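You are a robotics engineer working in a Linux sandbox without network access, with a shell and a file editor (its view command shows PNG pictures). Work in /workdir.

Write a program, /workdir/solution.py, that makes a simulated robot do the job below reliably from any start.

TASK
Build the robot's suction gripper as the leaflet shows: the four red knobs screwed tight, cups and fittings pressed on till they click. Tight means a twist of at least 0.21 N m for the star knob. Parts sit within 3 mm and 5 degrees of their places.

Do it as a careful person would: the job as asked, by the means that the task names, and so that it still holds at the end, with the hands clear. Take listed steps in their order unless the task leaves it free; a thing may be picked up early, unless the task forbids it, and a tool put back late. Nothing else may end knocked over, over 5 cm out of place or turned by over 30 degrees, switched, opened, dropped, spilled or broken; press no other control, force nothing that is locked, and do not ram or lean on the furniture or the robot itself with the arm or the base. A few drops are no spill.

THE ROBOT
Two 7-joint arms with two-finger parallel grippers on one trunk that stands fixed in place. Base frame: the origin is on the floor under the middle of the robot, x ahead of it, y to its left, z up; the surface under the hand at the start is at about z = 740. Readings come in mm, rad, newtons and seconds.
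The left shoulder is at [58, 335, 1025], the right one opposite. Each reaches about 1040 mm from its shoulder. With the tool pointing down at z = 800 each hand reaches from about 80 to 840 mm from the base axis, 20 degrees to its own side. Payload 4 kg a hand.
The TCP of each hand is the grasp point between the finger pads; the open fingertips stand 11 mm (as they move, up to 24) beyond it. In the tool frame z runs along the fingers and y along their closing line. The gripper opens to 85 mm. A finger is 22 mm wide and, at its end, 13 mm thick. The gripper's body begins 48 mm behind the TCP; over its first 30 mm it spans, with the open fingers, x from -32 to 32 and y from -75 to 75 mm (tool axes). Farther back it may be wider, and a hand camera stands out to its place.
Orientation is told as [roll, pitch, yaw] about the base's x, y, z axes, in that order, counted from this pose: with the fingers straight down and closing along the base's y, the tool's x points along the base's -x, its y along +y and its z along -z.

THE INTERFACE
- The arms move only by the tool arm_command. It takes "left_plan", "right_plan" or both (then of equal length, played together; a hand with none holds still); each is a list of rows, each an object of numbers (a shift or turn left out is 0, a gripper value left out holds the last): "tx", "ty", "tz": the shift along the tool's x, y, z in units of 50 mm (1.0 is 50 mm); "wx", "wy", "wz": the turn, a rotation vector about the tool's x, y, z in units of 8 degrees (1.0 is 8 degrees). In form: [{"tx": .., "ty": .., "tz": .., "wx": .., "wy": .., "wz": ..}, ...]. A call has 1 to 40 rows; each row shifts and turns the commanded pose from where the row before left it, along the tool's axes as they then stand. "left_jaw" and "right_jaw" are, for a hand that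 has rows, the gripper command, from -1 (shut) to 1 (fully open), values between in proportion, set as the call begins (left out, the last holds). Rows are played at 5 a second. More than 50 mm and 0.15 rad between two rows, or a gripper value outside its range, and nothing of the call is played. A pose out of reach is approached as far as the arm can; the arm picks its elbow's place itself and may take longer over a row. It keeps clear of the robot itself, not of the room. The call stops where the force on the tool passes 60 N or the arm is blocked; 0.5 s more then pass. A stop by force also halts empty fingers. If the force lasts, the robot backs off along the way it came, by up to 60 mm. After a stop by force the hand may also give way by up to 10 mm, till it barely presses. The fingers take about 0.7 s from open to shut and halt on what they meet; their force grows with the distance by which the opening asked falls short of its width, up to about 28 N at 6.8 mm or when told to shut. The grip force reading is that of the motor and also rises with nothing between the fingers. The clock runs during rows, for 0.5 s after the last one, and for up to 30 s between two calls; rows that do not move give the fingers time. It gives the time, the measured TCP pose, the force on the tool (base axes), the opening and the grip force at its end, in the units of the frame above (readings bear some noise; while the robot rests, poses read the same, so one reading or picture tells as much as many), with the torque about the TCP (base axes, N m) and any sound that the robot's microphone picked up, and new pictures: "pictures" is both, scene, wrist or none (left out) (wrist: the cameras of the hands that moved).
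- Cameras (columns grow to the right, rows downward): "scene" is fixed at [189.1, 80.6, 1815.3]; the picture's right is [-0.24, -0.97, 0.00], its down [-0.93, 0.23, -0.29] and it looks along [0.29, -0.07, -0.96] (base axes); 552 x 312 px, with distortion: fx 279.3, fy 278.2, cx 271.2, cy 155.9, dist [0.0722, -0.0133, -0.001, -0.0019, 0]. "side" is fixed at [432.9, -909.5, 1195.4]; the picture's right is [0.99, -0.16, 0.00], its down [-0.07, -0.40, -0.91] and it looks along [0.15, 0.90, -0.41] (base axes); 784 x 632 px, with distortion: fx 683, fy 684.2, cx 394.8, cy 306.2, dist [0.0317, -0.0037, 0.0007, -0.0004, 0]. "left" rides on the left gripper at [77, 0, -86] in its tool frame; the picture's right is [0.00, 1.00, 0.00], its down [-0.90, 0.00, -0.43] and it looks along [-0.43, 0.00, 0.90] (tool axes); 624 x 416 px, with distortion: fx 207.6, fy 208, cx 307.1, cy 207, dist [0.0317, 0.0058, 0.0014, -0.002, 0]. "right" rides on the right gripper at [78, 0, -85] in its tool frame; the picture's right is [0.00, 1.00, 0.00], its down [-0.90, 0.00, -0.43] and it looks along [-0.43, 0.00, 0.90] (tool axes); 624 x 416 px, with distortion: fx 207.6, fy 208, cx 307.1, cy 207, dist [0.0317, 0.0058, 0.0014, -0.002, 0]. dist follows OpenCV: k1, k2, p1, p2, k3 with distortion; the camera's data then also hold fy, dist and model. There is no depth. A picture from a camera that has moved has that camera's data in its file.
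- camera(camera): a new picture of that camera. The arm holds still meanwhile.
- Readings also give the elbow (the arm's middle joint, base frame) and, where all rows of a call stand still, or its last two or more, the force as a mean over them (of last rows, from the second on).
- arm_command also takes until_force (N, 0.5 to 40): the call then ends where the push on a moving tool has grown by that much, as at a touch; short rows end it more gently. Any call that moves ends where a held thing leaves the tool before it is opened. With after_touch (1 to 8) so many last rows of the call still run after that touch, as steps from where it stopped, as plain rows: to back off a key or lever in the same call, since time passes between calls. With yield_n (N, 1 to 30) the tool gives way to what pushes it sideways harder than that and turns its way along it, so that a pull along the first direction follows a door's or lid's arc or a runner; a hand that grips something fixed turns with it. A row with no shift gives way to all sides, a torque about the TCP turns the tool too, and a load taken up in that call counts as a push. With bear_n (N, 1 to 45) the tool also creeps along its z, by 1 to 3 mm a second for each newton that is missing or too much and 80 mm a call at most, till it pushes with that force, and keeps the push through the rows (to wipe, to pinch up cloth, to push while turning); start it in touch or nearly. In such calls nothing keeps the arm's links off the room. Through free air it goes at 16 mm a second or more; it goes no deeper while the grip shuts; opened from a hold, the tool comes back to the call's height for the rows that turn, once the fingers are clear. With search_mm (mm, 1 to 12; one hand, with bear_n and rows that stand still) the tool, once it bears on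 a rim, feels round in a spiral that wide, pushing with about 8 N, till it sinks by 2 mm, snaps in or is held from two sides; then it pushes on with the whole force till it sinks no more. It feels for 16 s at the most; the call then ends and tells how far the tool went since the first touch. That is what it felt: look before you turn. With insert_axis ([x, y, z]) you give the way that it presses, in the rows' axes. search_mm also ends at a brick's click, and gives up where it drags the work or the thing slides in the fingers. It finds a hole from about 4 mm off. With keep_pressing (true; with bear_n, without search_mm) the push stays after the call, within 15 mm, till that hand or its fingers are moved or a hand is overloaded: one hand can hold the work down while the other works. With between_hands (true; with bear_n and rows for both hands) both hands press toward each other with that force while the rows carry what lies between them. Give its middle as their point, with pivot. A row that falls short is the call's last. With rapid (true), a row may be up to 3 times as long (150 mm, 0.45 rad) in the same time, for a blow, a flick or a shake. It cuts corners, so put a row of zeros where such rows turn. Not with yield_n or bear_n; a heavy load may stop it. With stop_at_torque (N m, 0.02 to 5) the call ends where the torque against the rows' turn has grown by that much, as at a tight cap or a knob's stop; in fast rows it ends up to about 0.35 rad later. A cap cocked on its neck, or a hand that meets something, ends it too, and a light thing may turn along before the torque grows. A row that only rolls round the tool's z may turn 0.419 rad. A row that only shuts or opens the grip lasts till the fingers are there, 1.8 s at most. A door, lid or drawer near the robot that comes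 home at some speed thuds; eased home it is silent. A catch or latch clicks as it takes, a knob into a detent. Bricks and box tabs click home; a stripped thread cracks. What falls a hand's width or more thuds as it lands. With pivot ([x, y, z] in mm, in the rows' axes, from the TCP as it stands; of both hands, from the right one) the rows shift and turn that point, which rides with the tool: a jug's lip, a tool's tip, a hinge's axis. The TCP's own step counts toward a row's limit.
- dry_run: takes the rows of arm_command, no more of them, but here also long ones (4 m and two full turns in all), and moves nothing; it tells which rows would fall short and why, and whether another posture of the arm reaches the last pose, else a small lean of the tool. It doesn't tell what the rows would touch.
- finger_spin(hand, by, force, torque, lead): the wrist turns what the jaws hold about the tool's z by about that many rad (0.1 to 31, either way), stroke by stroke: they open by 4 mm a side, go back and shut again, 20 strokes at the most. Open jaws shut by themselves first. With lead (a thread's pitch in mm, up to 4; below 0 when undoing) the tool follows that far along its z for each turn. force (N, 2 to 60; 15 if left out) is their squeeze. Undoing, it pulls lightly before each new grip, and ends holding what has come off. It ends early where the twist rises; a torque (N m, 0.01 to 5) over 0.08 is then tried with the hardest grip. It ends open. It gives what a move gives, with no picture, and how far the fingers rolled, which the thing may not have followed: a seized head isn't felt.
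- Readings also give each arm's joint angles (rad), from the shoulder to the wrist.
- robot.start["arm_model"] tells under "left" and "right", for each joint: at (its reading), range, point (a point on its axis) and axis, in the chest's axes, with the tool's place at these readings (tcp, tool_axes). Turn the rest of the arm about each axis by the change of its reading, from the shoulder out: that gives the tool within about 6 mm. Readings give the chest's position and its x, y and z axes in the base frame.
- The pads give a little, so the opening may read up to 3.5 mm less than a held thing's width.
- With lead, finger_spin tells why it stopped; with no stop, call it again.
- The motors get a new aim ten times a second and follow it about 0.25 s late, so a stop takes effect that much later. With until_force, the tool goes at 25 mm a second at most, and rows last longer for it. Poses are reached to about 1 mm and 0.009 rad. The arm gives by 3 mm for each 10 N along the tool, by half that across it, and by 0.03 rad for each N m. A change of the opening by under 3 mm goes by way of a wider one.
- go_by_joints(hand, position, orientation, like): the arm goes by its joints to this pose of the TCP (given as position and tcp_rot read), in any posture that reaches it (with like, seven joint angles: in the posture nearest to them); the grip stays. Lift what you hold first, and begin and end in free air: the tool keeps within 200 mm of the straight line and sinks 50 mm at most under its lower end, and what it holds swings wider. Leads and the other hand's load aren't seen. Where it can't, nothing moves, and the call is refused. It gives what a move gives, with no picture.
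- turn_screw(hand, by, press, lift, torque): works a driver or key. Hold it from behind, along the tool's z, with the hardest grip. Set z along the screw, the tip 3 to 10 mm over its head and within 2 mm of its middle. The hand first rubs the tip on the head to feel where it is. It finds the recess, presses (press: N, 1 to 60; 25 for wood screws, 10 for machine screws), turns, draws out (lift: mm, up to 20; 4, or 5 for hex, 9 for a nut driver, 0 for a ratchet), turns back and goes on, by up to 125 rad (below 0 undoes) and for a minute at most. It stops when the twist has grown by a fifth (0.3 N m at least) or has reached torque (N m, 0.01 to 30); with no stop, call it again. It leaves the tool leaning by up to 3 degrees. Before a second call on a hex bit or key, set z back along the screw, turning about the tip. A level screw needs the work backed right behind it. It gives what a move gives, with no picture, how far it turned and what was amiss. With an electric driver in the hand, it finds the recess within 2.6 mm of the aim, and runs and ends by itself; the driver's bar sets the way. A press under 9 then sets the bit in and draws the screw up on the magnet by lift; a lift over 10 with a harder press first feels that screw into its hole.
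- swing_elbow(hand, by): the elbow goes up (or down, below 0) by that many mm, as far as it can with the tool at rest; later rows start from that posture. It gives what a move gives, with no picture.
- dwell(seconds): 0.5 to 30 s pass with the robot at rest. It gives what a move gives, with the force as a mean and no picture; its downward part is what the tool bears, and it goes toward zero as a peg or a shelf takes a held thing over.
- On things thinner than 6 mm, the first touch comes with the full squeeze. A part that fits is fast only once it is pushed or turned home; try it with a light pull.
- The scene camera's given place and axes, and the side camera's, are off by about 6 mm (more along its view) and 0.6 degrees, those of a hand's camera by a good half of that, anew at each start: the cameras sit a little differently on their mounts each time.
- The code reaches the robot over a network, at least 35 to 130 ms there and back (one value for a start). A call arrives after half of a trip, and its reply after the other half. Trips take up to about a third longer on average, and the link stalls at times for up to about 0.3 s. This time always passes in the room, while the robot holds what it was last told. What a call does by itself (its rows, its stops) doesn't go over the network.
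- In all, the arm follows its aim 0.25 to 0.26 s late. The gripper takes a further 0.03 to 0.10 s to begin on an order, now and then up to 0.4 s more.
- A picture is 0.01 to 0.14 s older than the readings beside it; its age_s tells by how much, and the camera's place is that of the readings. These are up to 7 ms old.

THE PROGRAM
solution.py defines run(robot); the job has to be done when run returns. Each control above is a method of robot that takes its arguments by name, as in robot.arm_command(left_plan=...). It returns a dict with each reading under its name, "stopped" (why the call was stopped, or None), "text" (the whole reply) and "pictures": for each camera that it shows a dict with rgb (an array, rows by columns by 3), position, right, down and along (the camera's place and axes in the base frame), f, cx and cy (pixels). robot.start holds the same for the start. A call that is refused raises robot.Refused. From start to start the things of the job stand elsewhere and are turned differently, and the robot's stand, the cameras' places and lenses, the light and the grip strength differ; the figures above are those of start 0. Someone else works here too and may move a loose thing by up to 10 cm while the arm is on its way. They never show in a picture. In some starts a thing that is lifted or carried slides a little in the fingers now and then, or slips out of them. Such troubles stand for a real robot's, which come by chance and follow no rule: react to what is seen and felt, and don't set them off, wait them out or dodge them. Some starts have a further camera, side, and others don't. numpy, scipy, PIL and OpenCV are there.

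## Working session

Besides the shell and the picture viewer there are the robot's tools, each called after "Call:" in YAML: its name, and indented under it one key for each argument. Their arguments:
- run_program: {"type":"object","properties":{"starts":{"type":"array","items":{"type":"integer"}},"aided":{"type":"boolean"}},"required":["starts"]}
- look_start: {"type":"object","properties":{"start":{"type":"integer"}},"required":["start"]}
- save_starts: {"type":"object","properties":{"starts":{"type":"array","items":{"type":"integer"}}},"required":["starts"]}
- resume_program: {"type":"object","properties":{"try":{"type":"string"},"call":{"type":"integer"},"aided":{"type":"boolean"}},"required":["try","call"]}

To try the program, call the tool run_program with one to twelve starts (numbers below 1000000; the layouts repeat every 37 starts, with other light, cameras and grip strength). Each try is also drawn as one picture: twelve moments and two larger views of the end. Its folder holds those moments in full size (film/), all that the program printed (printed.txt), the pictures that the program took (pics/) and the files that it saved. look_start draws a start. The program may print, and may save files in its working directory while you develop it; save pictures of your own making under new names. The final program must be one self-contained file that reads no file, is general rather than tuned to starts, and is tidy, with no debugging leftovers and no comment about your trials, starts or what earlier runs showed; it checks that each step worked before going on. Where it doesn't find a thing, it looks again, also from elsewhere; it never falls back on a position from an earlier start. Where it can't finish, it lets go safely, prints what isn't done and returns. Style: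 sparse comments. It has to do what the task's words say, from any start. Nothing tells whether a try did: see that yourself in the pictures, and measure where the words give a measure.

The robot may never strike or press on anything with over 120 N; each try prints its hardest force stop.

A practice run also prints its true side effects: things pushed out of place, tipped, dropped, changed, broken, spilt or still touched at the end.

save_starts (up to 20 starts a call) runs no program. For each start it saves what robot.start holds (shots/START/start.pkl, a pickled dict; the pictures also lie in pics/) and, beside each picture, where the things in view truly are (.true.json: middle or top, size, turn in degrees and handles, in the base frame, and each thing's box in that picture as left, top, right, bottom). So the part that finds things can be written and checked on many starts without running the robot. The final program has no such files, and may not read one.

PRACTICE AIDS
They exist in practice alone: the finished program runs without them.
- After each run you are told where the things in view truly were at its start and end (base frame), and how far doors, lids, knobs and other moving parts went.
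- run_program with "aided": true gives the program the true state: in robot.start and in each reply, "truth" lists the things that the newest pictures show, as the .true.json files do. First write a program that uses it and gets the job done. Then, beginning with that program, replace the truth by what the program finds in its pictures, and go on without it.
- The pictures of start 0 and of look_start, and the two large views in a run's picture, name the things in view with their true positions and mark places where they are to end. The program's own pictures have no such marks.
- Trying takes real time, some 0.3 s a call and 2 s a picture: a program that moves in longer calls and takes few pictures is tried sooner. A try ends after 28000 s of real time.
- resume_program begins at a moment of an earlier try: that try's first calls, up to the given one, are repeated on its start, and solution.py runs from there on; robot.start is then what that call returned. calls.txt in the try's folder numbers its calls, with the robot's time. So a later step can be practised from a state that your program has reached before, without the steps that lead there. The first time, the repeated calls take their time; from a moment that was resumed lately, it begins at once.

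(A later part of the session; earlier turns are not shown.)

Call:
run_program:
  starts: [170,177,181,182,183,184,185,187,188,202,206,217]
  aided: true

```text
start 170: the program ran to its end; ended at 1537 s after 709 calls; force stops 0; side effects: none; picture: runs/037_start170/film.png
truly, at the start (base frame, mm): gripper boom middle [378.0, 66.0, 755.0], turned 133.0 degrees; gripper boom middle [414.0, 222.0, 755.0], turned -115.0 degrees; gripper boom middle [759.0, 301.0, 755.0], turned -147.0 degrees; gripper boom middle [430.0, 479.0, 755.0], turned -128.0 degrees; star knob middle [532.0, 455.0, 750.0], turned 2.0 degrees; bellows cup middle [346.0, -122.0, 755.0], turned -55.0 degrees; star knob middle [591.0, -3.0, 750.0], turned -91.0 degrees; bellows cup middle [727.0, -210.0, 755.0], turned 27.0 degrees; star knob middle [678.0, -27.0, 750.0], turned -91.0 degrees; bellows cup middle [454.0, -84.0, 755.0], turned -91.0 degrees; star knob middle [727.0, 48.0, 750.0], turned 104.0 degrees; bellows cup middle [445.0, -377.0, 755.0], turned 65.0 degrees; vacuum filter middle [723.0, -73.0, 761.0], turned -87.0 degrees; vacuum ejector middle [447.0, -272.0, 760.0], turned -146.0 degrees; exhaust silencer middle [591.0, -150.0, 759.0], turned -91.0 degrees; panel sensor middle [683.0, -343.0, 763.0], turned 105.0 degrees
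truly, at the end (base frame, mm): gripper boom middle [432.0, -79.0, 815.0], turned -135.0 degrees; gripper boom middle [589.0, 80.0, 815.0], turned 45.0 degrees; gripper boom middle [589.0, -79.0, 815.0], turned -45.0 degrees; gripper boom middle [431.0, 79.0, 815.0], turned 135.0 degrees; star knob middle [563.0, -53.0, 826.0], turned 54.0 degrees; bellows cup middle [617.0, -107.0, 836.0], turned -70.0 degrees; star knob middle [457.0, -53.0, 826.0], turned 76.0 degrees; bellows cup middle [616.0, 107.0, 836.0], turned 57.0 degrees; star knob middle [563.0, 53.0, 826.0], turned 77.0 degrees; bellows cup middle [404.0, -107.0, 836.0], turned -77.0 degrees; star knob middle [457.0, 53.0, 826.0], turned -134.0 degrees; bellows cup middle [403.0, 106.0, 836.0], turned 125.0 degrees; vacuum filter middle [570.0, 0.0, 821.0], turned -57.0 degrees; vacuum ejector middle [510.0, 0.0, 821.0], turned -90.0 degrees; exhaust silencer middle [510.0, -18.0, 851.0], turned -104.0 degrees; panel sensor middle [450.0, 0.0, 824.0], turned 150.0 degrees
the boom slipped out of the fingers; trying again.
the boom slid in the fingers; trying again.
the silencer is not as it was; trying again.
The gripper is built.
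real 1526 sim 1537 cpu 150

start 177: the program ran to its end; ended at 1363 s after 610 calls; force stops 0; side effects: none; picture: runs/037_start177/film.png
truly, at the start (base frame, mm): gripper boom middle [276.0, 152.0, 755.0], turned -50.0 degrees; gripper boom middle [418.0, 341.0, 755.0], turned -79.0 degrees; gripper boom middle [571.0, 286.0, 755.0], turned 90.0 degrees; gripper boom middle [543.0, 92.0, 755.0], turned -17.0 degrees; star knob middle [343.0, 435.0, 750.0], turned 75.0 degrees; bellows cup middle [431.0, -222.0, 755.0], turned 47.0 degrees; star knob middle [420.0, 125.0, 750.0], turned 118.0 degrees; bellows cup middle [362.0, -137.0, 755.0], turned 23.0 degrees; star knob middle [582.0, -37.0, 750.0], turned 25.0 degrees; bellows cup middle [273.0, -18.0, 755.0], turned -49.0 degrees; star knob middle [500.0, 407.0, 750.0], turned 119.0 degrees; bellows cup middle [260.0, -130.0, 755.0], turned -145.0 degrees; vacuum filter middle [448.0, -123.0, 761.0], turned 179.0 degrees; vacuum ejector middle [335.0, -336.0, 760.0], turned 77.0 degrees; exhaust silencer middle [272.0, -192.0, 759.0], turned 174.0 degrees; panel sensor middle [341.0, -81.0, 763.0], turned -82.0 degrees
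truly, at the end (base frame, mm): gripper boom middle [489.0, -80.0, 815.0], turned -45.0 degrees; gripper boom middle [331.0, 78.0, 815.0], turned 135.0 degrees; gripper boom middle [488.0, 79.0, 815.0], turned 45.0 degrees; gripper boom middle [330.0, -79.0, 815.0], turned -135.0 degrees; star knob middle [357.0, 53.0, 826.0], turned 114.0 degrees; bellows cup middle [517.0, -108.0, 836.0], turned 62.0 degrees; star knob middle [463.0, 53.0, 826.0], turned 175.0 degrees; bellows cup middle [303.0, -107.0, 836.0], turned 24.0 degrees; star knob middle [463.0, -53.0, 826.0], turned 137.0 degrees; bellows cup middle [516.0, 106.0, 836.0], turned -64.0 degrees; star knob middle [357.0, -53.0, 826.0], turned 160.0 degrees; bellows cup middle [303.0, 106.0, 836.0], turned -55.0 degrees; vacuum filter middle [470.0, 0.0, 821.0], turned -136.0 degrees; vacuum ejector middle [410.0, 0.0, 821.0], turned -90.0 degrees; exhaust silencer middle [410.0, -18.0, 851.0], turned -157.0 degrees; panel sensor middle [350.0, 0.0, 824.0], turned -108.0 degrees
the sensor is not as it was; trying again.
The gripper is built.
real 1389 sim 1363 cpu 118

start 181: the program ran to its end; ended at 1253 s after 620 calls; force stops 0; side effects: none; picture: runs/037_start181/film.png
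truly, at the start (base frame, mm): gripper boom middle [669.0, -195.0, 755.0], turned -101.0 degrees; gripper boom middle [823.0, -110.0, 755.0], turned -38.0 degrees; gripper boom middle [803.0, -276.0, 755.0], turned -146.0 degrees; gripper boom middle [998.0, -343.0, 755.0], turned 129.0 degrees; star knob middle [659.0, -374.0, 750.0], turned 107.0 degrees; bellows cup middle [487.0, -680.0, 755.0], turned 23.0 degrees; star knob middle [657.0, -570.0, 750.0], turned 142.0 degrees; bellows cup middle [476.0, -358.0, 755.0], turned 101.0 degrees; star knob middle [423.0, -648.0, 750.0], turned 88.0 degrees; bellows cup middle [541.0, -749.0, 755.0], turned 101.0 degrees; star knob middle [557.0, -338.0, 750.0], turned -63.0 degrees; bellows cup middle [496.0, -803.0, 755.0], turned -137.0 degrees; vacuum filter middle [444.0, -556.0, 761.0], turned -57.0 degrees; vacuum ejector middle [444.0, -760.0, 760.0], turned 87.0 degrees; exhaust silencer middle [353.0, -409.0, 759.0], turned 19.0 degrees; panel sensor middle [331.0, -571.0, 763.0], turned -99.0 degrees
truly, at the end (base frame, mm): gripper boom middle [650.0, -466.0, 815.0], turned 0.0 degrees; gripper boom middle [537.0, -354.0, 815.0], turned 90.0 degrees; gripper boom middle [426.0, -467.0, 815.0], turned -180.0 degrees; gripper boom middle [538.0, -578.0, 815.0], turned -90.0 degrees; star knob middle [612.0, -467.0, 826.0], turned 148.0 degrees; bellows cup middle [689.0, -466.0, 836.0], turned 38.0 degrees; star knob middle [538.0, -542.0, 826.0], turned -93.0 degrees; bellows cup middle [537.0, -315.0, 836.0], turned -19.0 degrees; star knob middle [537.0, -392.0, 826.0], turned -148.0 degrees; bellows cup middle [538.0, -617.0, 836.0], turned 86.0 degrees; star knob middle [462.0, -467.0, 826.0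], turned -33.0 degrees; bellows cup middle [387.0, -467.0, 836.0], turned -107.0 degrees; vacuum filter middle [580.0, -509.0, 821.0], turned -72.0 degrees; vacuum ejector middle [537.0, -467.0, 821.0], turned -134.0 degrees; exhaust silencer middle [525.0, -479.0, 851.0], turned 18.0 degrees; panel sensor middle [495.0, -424.0, 824.0], turned -68.0 degrees
the arm cannot take any of the planned grips; trying again.
the arm cannot take any of the planned grips; trying again.
the cup is not as it was; trying again.
The gripper is built.
real 1275 sim 1253 cpu 99

start 182: the program ran to its end; ended at 1238 s after 565 calls; force stops 0; side effects: none; picture: runs/037_start182/film.png
truly, at the start (base frame, mm): gripper boom middle [437.0, 300.0, 755.0], turned 81.0 degrees; gripper boom middle [428.0, 130.0, 755.0], turned 13.0 degrees; gripper boom middle [586.0, 342.0, 755.0], turned 155.0 degrees; gripper boom middle [709.0, 206.0, 755.0], turned -154.0 degrees; star knob middle [338.0, 90.0, 750.0], turned 159.0 degrees; bellows cup middle [321.0, -114.0, 755.0], turned 127.0 degrees; star knob middle [529.0, 85.0, 750.0], turned -1.0 degrees; bellows cup middle [403.0, -385.0, 755.0], turned 90.0 degrees; star knob middle [509.0, 212.0, 750.0], turned -91.0 degrees; bellows cup middle [588.0, -303.0, 755.0], turned 28.0 degrees; star knob middle [634.0, 117.0, 750.0], turned -33.0 degrees; bellows cup middle [583.0, -74.0, 755.0], turned 6.0 degrees; vacuum filter middle [439.0, -303.0, 761.0], turned -131.0 degrees; vacuum ejector middle [455.0, -215.0, 760.0], turned 137.0 degrees; exhaust silencer middle [575.0, -7.0, 759.0], turned -151.0 degrees; panel sensor middle [568.0, -244.0, 763.0], turned 25.0 degrees
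truly, at the end (base frame, mm): gripper boom middle [381.0, 28.0, 815.0], turned 135.0 degrees; gripper boom middle [539.0, 29.0, 815.0], turned 45.0 degrees; gripper boom middle [381.0, -129.0, 815.0], turned -135.0 degrees; gripper boom middle [540.0, -129.0, 815.0], turned -45.0 degrees; star knob middle [407.0, -103.0, 826.0], turned -142.0 degrees; bellows cup middle [354.0, 56.0, 836.0], turned -157.0 degrees; star knob middle [407.0, 3.0, 826.0], turned 104.0 degrees; bellows cup middle [353.0, -156.0, 836.0], turned 135.0 degrees; star knob middle [513.0, -103.0, 826.0], turned -15.0 degrees; bellows cup middle [568.0, -157.0, 836.0], turned 73.0 degrees; star knob middle [513.0, 3.0, 826.0], turned -3.0 degrees; bellows cup middle [566.0, 56.0, 836.0], turned -40.0 degrees; vacuum filter middle [520.0, -50.0, 821.0], turned -86.0 degrees; vacuum ejector middle [460.0, -50.0, 821.0], turned -90.0 degrees; exhaust silencer middle [460.0, -68.0, 851.0], turned -149.0 degrees; panel sensor middle [400.0, -50.0, 824.0], turned 41.0 degrees
The gripper is built.
real 1205 sim 1238 cpu 84

start 183: the program ran to its end; ended at 1495 s after 674 calls; force stops 0; side effects: none; picture: runs/037_start183/film.png
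truly, at the start (base frame, mm): gripper boom middle [477.0, -18.0, 755.0], turned 18.0 degrees; gripper boom middle [663.0, 268.0, 755.0], turned 19.0 degrees; gripper boom middle [478.0, 311.0, 755.0], turned 83.0 degrees; gripper boom middle [528.0, 127.0, 755.0], turned -14.0 degrees; star knob middle [512.0, 207.0, 750.0], turned -45.0 degrees; bellows cup middle [740.0, -376.0, 755.0], turned 151.0 degrees; star knob middle [422.0, -278.0, 750.0], turned 95.0 degrees; bellows cup middle [672.0, -288.0, 755.0], turned -50.0 degrees; star knob middle [605.0, 53.0, 750.0], turned 45.0 degrees; bellows cup middle [539.0, -287.0, 755.0], turned -139.0 degrees; star knob middle [665.0, 176.0, 750.0], turned 123.0 degrees; bellows cup middle [637.0, -426.0, 755.0], turned 42.0 degrees; vacuum filter middle [655.0, -58.0, 761.0], turned -83.0 degrees; vacuum ejector middle [465.0, -448.0, 760.0], turned -40.0 degrees; exhaust silencer middle [629.0, -189.0, 759.0], turned 13.0 degrees; panel sensor middle [425.0, -341.0, 763.0], turned 6.0 degrees
truly, at the end (base frame, mm): gripper boom middle [640.0, -229.0, 815.0], turned -45.0 degrees; gripper boom middle [481.0, -229.0, 815.0], turned -135.0 degrees; gripper boom middle [481.0, -71.0, 815.0], turned 135.0 degrees; gripper boom middle [639.0, -71.0, 815.0], turned 45.0 degrees; star knob middle [507.0, -97.0, 826.0], turned 13.0 degrees; bellows cup middle [667.0, -257.0, 836.0], turned 166.0 degrees; star knob middle [613.0, -203.0, 826.0], turned 165.0 degrees; bellows cup middle [454.0, -256.0, 836.0], turned -34.0 degrees; star knob middle [613.0, -97.0, 826.0], turned 129.0 degrees; bellows cup middle [666.0, -43.0, 836.0], turned 161.0 degrees; star knob middle [507.0, -203.0, 826.0], turned 162.0 degrees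; bellows cup middle [453.0, -43.0, 836.0], turned 87.0 degrees; vacuum filter middle [620.0, -150.0, 821.0], turned -56.0 degrees; vacuum ejector middle [560.0, -150.0, 821.0], turned -90.0 degrees; exhaust silencer middle [560.0, -168.0, 851.0], turned 18.0 degrees; panel sensor middle [500.0, -150.0, 824.0], turned 36.0 degrees
the filter is not as it was; trying again.
The gripper is built.
real 1541 sim 1494 cpu 129

start 184: the program ran to its end; ended at 1322 s after 603 calls; force stops 0; side effects: none; picture: runs/037_start184/film.png
truly, at the start (base frame, mm): gripper boom middle [555.0, 291.0, 755.0], turned -141.0 degrees; gripper boom middle [430.0, 314.0, 755.0], turned -19.0 degrees; gripper boom middle [719.0, 357.0, 755.0], turned 79.0 degrees; gripper boom middle [508.0, 455.0, 755.0], turned -105.0 degrees; star knob middle [413.0, 204.0, 750.0], turned -129.0 degrees; bellows cup middle [470.0, -24.0, 755.0], turned -180.0 degrees; star knob middle [602.0, 436.0, 750.0], turned -42.0 degrees; bellows cup middle [620.0, 190.0, 755.0], turned 75.0 degrees; star knob middle [687.0, 54.0, 750.0], turned 78.0 degrees; bellows cup middle [486.0, -257.0, 755.0], turned 156.0 degrees; star knob middle [687.0, 155.0, 750.0], turned 142.0 degrees; bellows cup middle [760.0, 142.0, 755.0], turned 110.0 degrees; vacuum filter middle [546.0, -86.0, 761.0], turned 158.0 degrees; vacuum ejector middle [633.0, -84.0, 760.0], turned 92.0 degrees; exhaust silencer middle [525.0, -26.0, 759.0], turned -58.0 degrees; panel sensor middle [555.0, -261.0, 763.0], turned -163.0 degrees
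truly, at the end (base frame, mm): gripper boom middle [639.0, 178.0, 815.0], turned 45.0 degrees; gripper boom middle [481.0, 20.0, 815.0], turned -135.0 degrees; gripper boom middle [639.0, 21.0, 815.0], turned -45.0 degrees; gripper boom middle [481.0, 179.0, 815.0], turned 135.0 degrees; star knob middle [613.0, 153.0, 826.0], turned -61.0 degrees; bellows cup middle [453.0, -7.0, 836.0], turned -179.0 degrees; star knob middle [613.0, 47.0, 826.0], turned -5.0 degrees; bellows cup middle [454.0, 207.0, 836.0], turned 90.0 degrees; star knob middle [507.0, 47.0, 826.0], turned -165.0 degrees; bellows cup middle [666.0, -7.0, 836.0], turned 172.0 degrees; star knob middle [507.0, 153.0, 826.0], turned 115.0 degrees; bellows cup middle [667.0, 206.0, 836.0], turned 125.0 degrees; vacuum filter middle [620.0, 100.0, 821.0], turned 156.0 degrees; vacuum ejector middle [560.0, 100.0, 821.0], turned -90.0 degrees; exhaust silencer middle [560.0, 82.0, 851.0], turned -11.0 degrees; panel sensor middle [500.0, 100.0, 824.0], turned -132.0 degrees
The gripper is built.
real 1328 sim 1322 cpu 98

start 185: the program ran to its end; ended at 1243 s after 578 calls; force stops 0; side effects: none; picture: runs/037_start185/film.png
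truly, at the start (base frame, mm): gripper boom middle [399.0, 351.0, 755.0], turned 82.0 degrees; gripper boom middle [451.0, 294.0, 755.0], turned -91.0 degrees; gripper boom middle [552.0, 300.0, 755.0], turned -139.0 degrees; gripper boom middle [669.0, 246.0, 755.0], turned -48.0 degrees; star knob middle [459.0, 135.0, 750.0], turned -123.0 degrees; bellows cup middle [510.0, -376.0, 755.0], turned 62.0 degrees; star knob middle [623.0, 20.0, 750.0], turned -128.0 degrees; bellows cup middle [490.0, -166.0, 755.0], turned -5.0 degrees; star knob middle [561.0, 422.0, 750.0], turned -8.0 degrees; bellows cup middle [664.0, -78.0, 755.0], turned -81.0 degrees; star knob middle [639.0, 138.0, 750.0], turned 114.0 degrees; bellows cup middle [586.0, -134.0, 755.0], turned 2.0 degrees; vacuum filter middle [718.0, -283.0, 761.0], turned -155.0 degrees; vacuum ejector middle [405.0, -87.0, 760.0], turned -37.0 degrees; exhaust silencer middle [451.0, -454.0, 759.0], turned 62.0 degrees; panel sensor middle [440.0, -269.0, 763.0], turned -15.0 degrees
truly, at the end (base frame, mm): gripper boom middle [431.0, -78.0, 815.0], turned -135.0 degrees; gripper boom middle [431.0, 78.0, 815.0], turned 135.0 degrees; gripper boom middle [590.0, -79.0, 815.0], turned -45.0 degrees; gripper boom middle [589.0, 80.0, 815.0], turned 45.0 degrees; star knob middle [563.0, -53.0, 826.0], turned 22.0 degrees; bellows cup middle [403.0, -106.0, 836.0], turned 107.0 degrees; star knob middle [457.0, -53.0, 826.0], turned 142.0 degrees; bellows cup middle [403.0, 106.0, 836.0], turned 26.0 degrees; star knob middle [457.0, 53.0, 826.0], turned 50.0 degrees; bellows cup middle [617.0, 107.0, 836.0], turned -65.0 degrees; star knob middle [563.0, 53.0, 826.0], turned 126.0 degrees; bellows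 cup middle [617.0, -107.0, 836.0], turned -27.0 degrees; vacuum filter middle [570.0, 0.0, 821.0], turned -109.0 degrees; vacuum ejector middle [510.0, 0.0, 821.0], turned -90.0 degrees; exhaust silencer middle [510.0, -18.0, 851.0], turned 123.0 degrees; panel sensor middle [450.0, 0.0, 824.0], turned 15.0 degrees
the ejector slid in the fingers; trying again.
The gripper is built.
real 1232 sim 1242 cpu 88

start 187: the program ran to its end; ended at 1398 s after 664 calls; force stops 0; side effects: none; picture: runs/037_start187/film.png
truly, at the start (base frame, mm): gripper boom middle [428.0, 82.0, 755.0], turned -131.0 degrees; gripper boom middle [720.0, 273.0, 755.0], turned 84.0 degrees; gripper boom middle [576.0, 269.0, 755.0], turned -112.0 degrees; gripper boom middle [733.0, 17.0, 755.0], turned 55.0 degrees; star knob middle [641.0, -162.0, 750.0], turned 114.0 degrees; bellows cup middle [737.0, -470.0, 755.0], turned 42.0 degrees; star knob middle [445.0, -29.0, 750.0], turned -90.0 degrees; bellows cup middle [615.0, -484.0, 755.0], turned 158.0 degrees; star knob middle [641.0, 30.0, 750.0], turned 20.0 degrees; bellows cup middle [650.0, -374.0, 755.0], turned 136.0 degrees; star knob middle [455.0, -101.0, 750.0], turned -23.0 degrees; bellows cup middle [742.0, -234.0, 755.0], turned 90.0 degrees; vacuum filter middle [737.0, -355.0, 761.0], turned 98.0 degrees; vacuum ejector middle [465.0, -248.0, 760.0], turned 70.0 degrees; exhaust silencer middle [695.0, -281.0, 759.0], turned -25.0 degrees; panel sensor middle [592.0, -430.0, 763.0], turned -171.0 degrees
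truly, at the end (base frame, mm): gripper boom middle [639.0, -179.0, 815.0], turned -45.0 degrees; gripper boom middle [481.0, -179.0, 815.0], turned -135.0 degrees; gripper boom middle [482.0, -21.0, 815.0], turned 135.0 degrees; gripper boom middle [639.0, -21.0, 815.0], turned 45.0 degrees; star knob middle [507.0, -153.0, 826.0], turned -124.0 degrees; bellows cup middle [454.0, -207.0, 836.0], turned 72.0 degrees; star knob middle [507.0, -47.0, 826.0], turned 28.0 degrees; bellows cup middle [454.0, 7.0, 836.0], turned -142.0 degrees; star knob middle [613.0, -47.0, 826.0], turned 115.0 degrees; bellows cup middle [667.0, -206.0, 836.0], turned 152.0 degrees; star knob middle [613.0, -153.0, 826.0], turned 98.0 degrees; bellows cup middle [667.0, 7.0, 836.0], turned 106.0 degrees; vacuum filter middle [620.0, -100.0, 821.0], turned 159.0 degrees; vacuum ejector middle [560.0, -100.0, 821.0], turned -90.0 degrees; exhaust silencer middle [560.0, -118.0, 851.0], turned 12.0 degrees; panel sensor middle [500.0, -100.0, 824.0], turned -126.0 degrees
the knob is not as it was; trying again.
The gripper is built.
real 1477 sim 1398 cpu 116

start 188: the program ran to its end; ended at 1199 s after 556 calls; force stops 0; side effects: none; picture: runs/037_start188/film.png
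truly, at the start (base frame, mm): gripper boom middle [377.0, 395.0, 755.0], turned 50.0 degrees; gripper boom middle [456.0, 227.0, 755.0], turned -154.0 degrees; gripper boom middle [479.0, 499.0, 755.0], turned 26.0 degrees; gripper boom middle [556.0, 359.0, 755.0], turned 169.0 degrees; star knob middle [628.0, 98.0, 750.0], turned 179.0 degrees; bellows cup middle [457.0, -74.0, 755.0], turned -145.0 degrees; star knob middle [365.0, 193.0, 750.0], turned -103.0 degrees; bellows cup middle [528.0, -246.0, 755.0], turned -136.0 degrees; star knob middle [383.0, 142.0, 750.0], turned -66.0 degrees; bellows cup middle [660.0, -16.0, 755.0], turned 171.0 degrees; star knob middle [628.0, 457.0, 750.0], turned 142.0 degrees; bellows cup middle [670.0, -338.0, 755.0], turned 73.0 degrees; vacuum filter middle [603.0, -299.0, 761.0], turned 47.0 degrees; vacuum ejector middle [467.0, -158.0, 760.0], turned 172.0 degrees; exhaust silencer middle [620.0, -171.0, 759.0], turned -3.0 degrees; panel sensor middle [634.0, -73.0, 763.0], turned 166.0 degrees
truly, at the end (base frame, mm): gripper boom middle [589.0, -29.0, 815.0], turned -45.0 degrees; gripper boom middle [588.0, 129.0, 815.0], turned 45.0 degrees; gripper boom middle [431.0, -30.0, 815.0], turned -135.0 degrees; gripper boom middle [431.0, 128.0, 815.0], turned 135.0 degrees; star knob middle [457.0, -3.0, 826.0], turned -75.0 degrees; bellows cup middle [616.0, -57.0, 836.0], turned 170.0 degrees; star knob middle [563.0, 103.0, 826.0], turned 5.0 degrees; bellows cup middle [404.0, 156.0, 836.0], turned -91.0 degrees; star knob middle [457.0, 103.0, 826.0], turned -16.0 degrees; bellows cup middle [616.0, 157.0, 836.0], turned 140.0 degrees; star knob middle [563.0, -3.0, 826.0], turned 172.0 degrees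; bellows cup middle [403.0, -57.0, 836.0], turned 103.0 degrees; vacuum filter middle [570.0, 50.0, 821.0], turned 93.0 degrees; vacuum ejector middle [510.0, 50.0, 821.0], turned -90.0 degrees; exhaust silencer middle [510.0, 32.0, 851.0], turned 12.0 degrees; panel sensor middle [450.0, 50.0, 824.0], turned -164.0 degrees
The gripper is built.
real 1181 sim 1199 cpu 76

start 202: the program ran to its end; ended at 1582 s after 709 calls; force stops 0; side effects: none; picture: runs/037_start202/film.png
truly, at the start (base frame, mm): gripper boom middle [613.0, 317.0, 755.0], turned -47.0 degrees; gripper boom middle [736.0, 326.0, 755.0], turned 3.0 degrees; gripper boom middle [751.0, 460.0, 755.0], turned -79.0 degrees; gripper boom middle [482.0, 323.0, 755.0], turned -168.0 degrees; star knob middle [816.0, 129.0, 750.0], turned 19.0 degrees; bellows cup middle [531.0, -10.0, 755.0], turned 0.0 degrees; star knob middle [483.0, 51.0, 750.0], turned 82.0 degrees; bellows cup middle [682.0, 93.0, 755.0], turned 101.0 degrees; star knob middle [782.0, 58.0, 750.0], turned 75.0 degrees; bellows cup middle [595.0, -276.0, 755.0], turned -143.0 degrees; star knob middle [586.0, 218.0, 750.0], turned 119.0 degrees; bellows cup middle [580.0, -145.0, 755.0], turned -120.0 degrees; vacuum filter middle [485.0, -178.0, 761.0], turned 147.0 degrees; vacuum ejector middle [705.0, -270.0, 760.0], turned 143.0 degrees; exhaust silencer middle [472.0, -263.0, 759.0], turned 156.0 degrees; panel sensor middle [803.0, -220.0, 763.0], turned 99.0 degrees
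truly, at the end (base frame, mm): gripper boom middle [531.0, 129.0, 815.0], turned 135.0 degrees; gripper boom middle [689.0, 129.0, 815.0], turned 45.0 degrees; gripper boom middle [689.0, -29.0, 815.0], turned -45.0 degrees; gripper boom middle [531.0, -29.0, 815.0], turned -134.0 degrees; star knob middle [557.0, 103.0, 826.0], turned 132.0 degrees; bellows cup middle [504.0, 156.0, 836.0], turned 61.0 degrees; star knob middle [663.0, -3.0, 826.0], turned 153.0 degrees; bellows cup middle [504.0, -57.0, 836.0], turned 35.0 degrees; star knob middle [557.0, -3.0, 826.0], turned -154.0 degrees; bellows cup middle [717.0, -56.0, 836.0], turned -8.0 degrees; star knob middle [663.0, 103.0, 826.0], turned -117.0 degrees; bellows cup middle [716.0, 156.0, 836.0], turned -106.0 degrees; vacuum filter middle [670.0, 50.0, 821.0], turned 147.0 degrees; vacuum ejector middle [610.0, 50.0, 821.0], turned -90.0 degrees; exhaust silencer middle [610.0, 32.0, 851.0], turned -171.0 degrees; panel sensor middle [550.0, 50.0, 824.0], turned 49.0 degrees
the knob is not as it was; trying again.
the boom slipped out of the fingers; trying again.
the sensor slid in the fingers; trying again.
The gripper is built.
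real 1557 sim 1582 cpu 135

start 206: the program ran to its end; ended at 1867 s after 835 calls; force stops 0; side effects: none; picture: runs/037_start206/film.png
truly, at the start (base frame, mm): gripper boom middle [522.0, 350.0, 755.0], turned 131.0 degrees; gripper boom middle [597.0, 474.0, 755.0], turned -155.0 degrees; gripper boom middle [775.0, 77.0, 755.0], turned 79.0 degrees; gripper boom middle [672.0, 234.0, 755.0], turned -78.0 degrees; star knob middle [770.0, 233.0, 750.0], turned -61.0 degrees; bellows cup middle [703.0, 8.0, 755.0], turned 82.0 degrees; star knob middle [547.0, 246.0, 750.0], turned 170.0 degrees; bellows cup middle [669.0, -394.0, 755.0], turned 151.0 degrees; star knob middle [780.0, -67.0, 750.0], turned -66.0 degrees; bellows cup middle [537.0, -56.0, 755.0], turned 162.0 degrees; star knob middle [706.0, 108.0, 750.0], turned 112.0 degrees; bellows cup middle [634.0, -145.0, 755.0], turned -30.0 degrees; vacuum filter middle [518.0, -267.0, 761.0], turned -127.0 degrees; vacuum ejector middle [458.0, -134.0, 760.0], turned 74.0 degrees; exhaust silencer middle [479.0, -22.0, 759.0], turned -108.0 degrees; panel sensor middle [584.0, -243.0, 763.0], turned 61.0 degrees
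truly, at the end (base frame, mm): gripper boom middle [531.0, 79.0, 815.0], turned 135.0 degrees; gripper boom middle [531.0, -79.0, 815.0], turned -135.0 degrees; gripper boom middle [689.0, -79.0, 815.0], turned -45.0 degrees; gripper boom middle [689.0, 79.0, 815.0], turned 45.0 degrees; star knob middle [663.0, 53.0, 826.0], turned 4.0 degrees; bellows cup middle [503.0, 106.0, 836.0], turned 49.0 degrees; star knob middle [557.0, 53.0, 826.0], turned -100.0 degrees; bellows cup middle [716.0, -106.0, 836.0], turned -179.0 degrees; star knob middle [663.0, -53.0, 826.0], turned 8.0 degrees; bellows cup middle [503.0, -106.0, 836.0], turned -180.0 degrees; star knob middle [557.0, -53.0, 826.0], turned 174.0 degrees; bellows cup middle [716.0, 107.0, 836.0], turned 29.0 degrees; vacuum filter middle [670.0, 0.0, 821.0], turned -82.0 degrees; vacuum ejector middle [610.0, 0.0, 821.0], turned -90.0 degrees; exhaust silencer middle [610.0, -18.0, 851.0], turned -106.0 degrees; panel sensor middle [550.0, 0.0, 824.0], turned 101.0 degrees
the cup is not as it was; trying again.
the cup is not as it was; trying again.
the sensor slid in the fingers; trying again.
the sensor slid in the fingers; trying again.
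The gripper is built.
real 1947 sim 1867 cpu 252

start 217: the program ran to its end; ended at 2602 s after 1588 calls; force stops 0; side effects: grip arm3 is still touched; picture: runs/037_start217/film.png
truly, at the start (base frame, mm): gripper boom middle [665.0, 138.0, 755.0], turned 30.0 degrees; gripper boom middle [472.0, 301.0, 755.0], turned -72.0 degrees; gripper boom middle [585.0, 248.0, 755.0], turned -180.0 degrees; gripper boom middle [737.0, 334.0, 755.0], turned 107.0 degrees; star knob middle [760.0, 228.0, 750.0], turned -1.0 degrees; bellows cup middle [699.0, -188.0, 755.0], turned -106.0 degrees; star knob middle [492.0, 172.0, 750.0], turned -15.0 degrees; bellows cup middle [607.0, -454.0, 755.0], turned 153.0 degrees; star knob middle [489.0, -45.0, 750.0], turned -170.0 degrees; bellows cup middle [594.0, -253.0, 755.0], turned -126.0 degrees; star knob middle [475.0, 34.0, 750.0], turned 162.0 degrees; bellows cup middle [468.0, -514.0, 755.0], turned 172.0 degrees; vacuum filter middle [751.0, -355.0, 761.0], turned 114.0 degrees; vacuum ejector middle [515.0, -190.0, 760.0], turned -157.0 degrees; exhaust silencer middle [820.0, -315.0, 759.0], turned 149.0 degrees; panel sensor middle [630.0, -390.0, 763.0], turned 173.0 degrees
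truly, at the end (base frame, mm): gripper boom middle [689.0, 29.0, 815.0], turned 45.0 degrees; gripper boom middle [690.0, -129.0, 815.0], turned -45.0 degrees; gripper boom middle [531.0, 29.0, 815.0], turned 135.0 degrees; gripper boom middle [531.0, -128.0, 816.0], turned -135.0 degrees; star knob middle [760.0, 228.0, 750.0], turned -1.0 degrees; bellows cup middle [529.0, -329.0, 755.0], turned -137.0 degrees; star knob middle [492.0, 172.0, 750.0], turned -15.0 degrees; bellows cup middle [607.0, -454.0, 755.0], turned 153.0 degrees; star knob middle [452.0, -277.0, 750.0], turned -165.0 degrees; bellows cup middle [594.0, -253.0, 755.0], turned -126.0 degrees; star knob middle [452.0, 128.0, 750.0], turned -180.0 degrees; bellows cup middle [468.0, -514.0, 755.0], turned 172.0 degrees; vacuum filter middle [751.0, -355.0, 761.0], turned 114.0 degrees; vacuum ejector middle [601.0, 199.0, 760.0], turned -135.0 degrees; exhaust silencer middle [820.0, -315.0, 759.0], turned 149.0 degrees; panel sensor middle [630.0, -390.0, 763.0], turned 173.0 degrees
the ejector is not as it was; trying again.
the boom slipped out of the fingers; trying again.
the boom slipped out of the fingers; trying again.
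    ^^^^^^^^^^^^^^^^^^^^^^^^^^^^^^^
SystemError: time limit

real 3063 sim 2602 cpu 767
```

```bash
cd /workdir; wc -l src/*.py; cat mk.sh; cat lg.sh; cat s9.py; ls runs 2>/dev/null | tail; ls
```

```text
    86 src/a_geo.py
   176 src/b_parts.py
   159 src/c_cam.py
   434 src/d_see.py
    70 src/dev.py
   159 src/e_arm.py
   385 src/f_plan.py
   602 src/g_job.py
    16 src/t_boom.py
    39 src/t_drop.py
    25 src/t_foot.py
    22 src/t_pop.py
    34 src/t_sil.py
    43 src/t_sil2.py
     5 src/t_stop.py
    28 src/t_survey.py
  2283 total
cd /workdir/src; cat a_geo.py b_parts.py c_cam.py d_see.py e_arm.py f_plan.py g_job.py dev.py "$@" > ../solution.py; python -m pyflakes ../solution.py 2>/dev/null; python -m py_compile ../solution.py
# lg.sh run t0 [n]
grep '^####' runs/$1/log.txt | awk -v a=$2 '$2>=a' | grep -v 'truth-in\|in-hand\|slid [a-z]* [-0-9]\|confirm' | cut -c6- | sed -E 's/\[array.*//; s/(\.[0-9])[0-9]+/\1/g; s/  +/ /g; s/PRINT //; s/; trying again//; s/\[0\. 0\. 0\.\]//; s/step [a-z]+ /> /; s/\[ /[/g; s/ \]/]/g; s/the //' | cut -c1-110 | head -${3:-30}
from s1 import *
import s1
name=sys.argv[1];j=make(name);t0=time.time();w=j.world
G['print']=lambda m:print('   !',m)
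def dbg(*a):
    if a[0]=='step':
        print('%.0f'%(time.time()-t0),*a[1:],' '.join(j.log[-3:]),flush=True);j.log.clear()
        if time.time()-t0>float(sys.argv[2]): sys.exit()
G['debug']=dbg
print(w.hub[:3,3],np.degrees(bearing(w.hub[:3,0])))
j.build()
037_start181
037_start182
037_start183
037_start184
037_start185
037_start187
037_start188
037_start202
037_start206
037_start217
__pycache__
a17.txt
a35.txt
base.py
c1.py
c2.py
c3.py
cal0.pkl
cal0.py
d_old.py
dl.py
e1.py
e2.py
e3.py
e4.py
e5.py
e6.py
e7.py
ed.py
f1.py
f2.py
f3.py
g1.py
g2.py
g3.py
h1.py
hubs.pkl
hubs_true.pkl
lay.py
lg.sh
lib.py
m1.py
m2.py
m3.py
mk.sh
mont.py
o1.txt
o2.txt
p1.py
pics
probe.py
q1.py
q10.py
q11.py
q12.py
q13.py
q14.py
q15.py
q16.py
q17.py
q18.py
q19.py
q2.py
q20.py
q21.py
q22.py
q23.py
q24.py
q25.py
q26.py
q27.py
q28.py
q29.py
q3.py
q30.py
q4.py
q40.py
q41.py
q42.py
q43.py
q44.py
q45.py
q46.py
q47.py
q48.py
q49.py
q5.py
q6.py
q7.py
q8.py
q9.py
runs
s1.py
s1a.txt
s1b.txt
s2.py
s3.py
s4.py
s5.py
s6.py
s7.py
s8.py
s9.py
seg.sh
shots
sol_keep_030.py
solution.py
src
src_bak1
src_bak2
src_bak3
src_bak4
st.sh
start0
sv.py
tl.py
v
```

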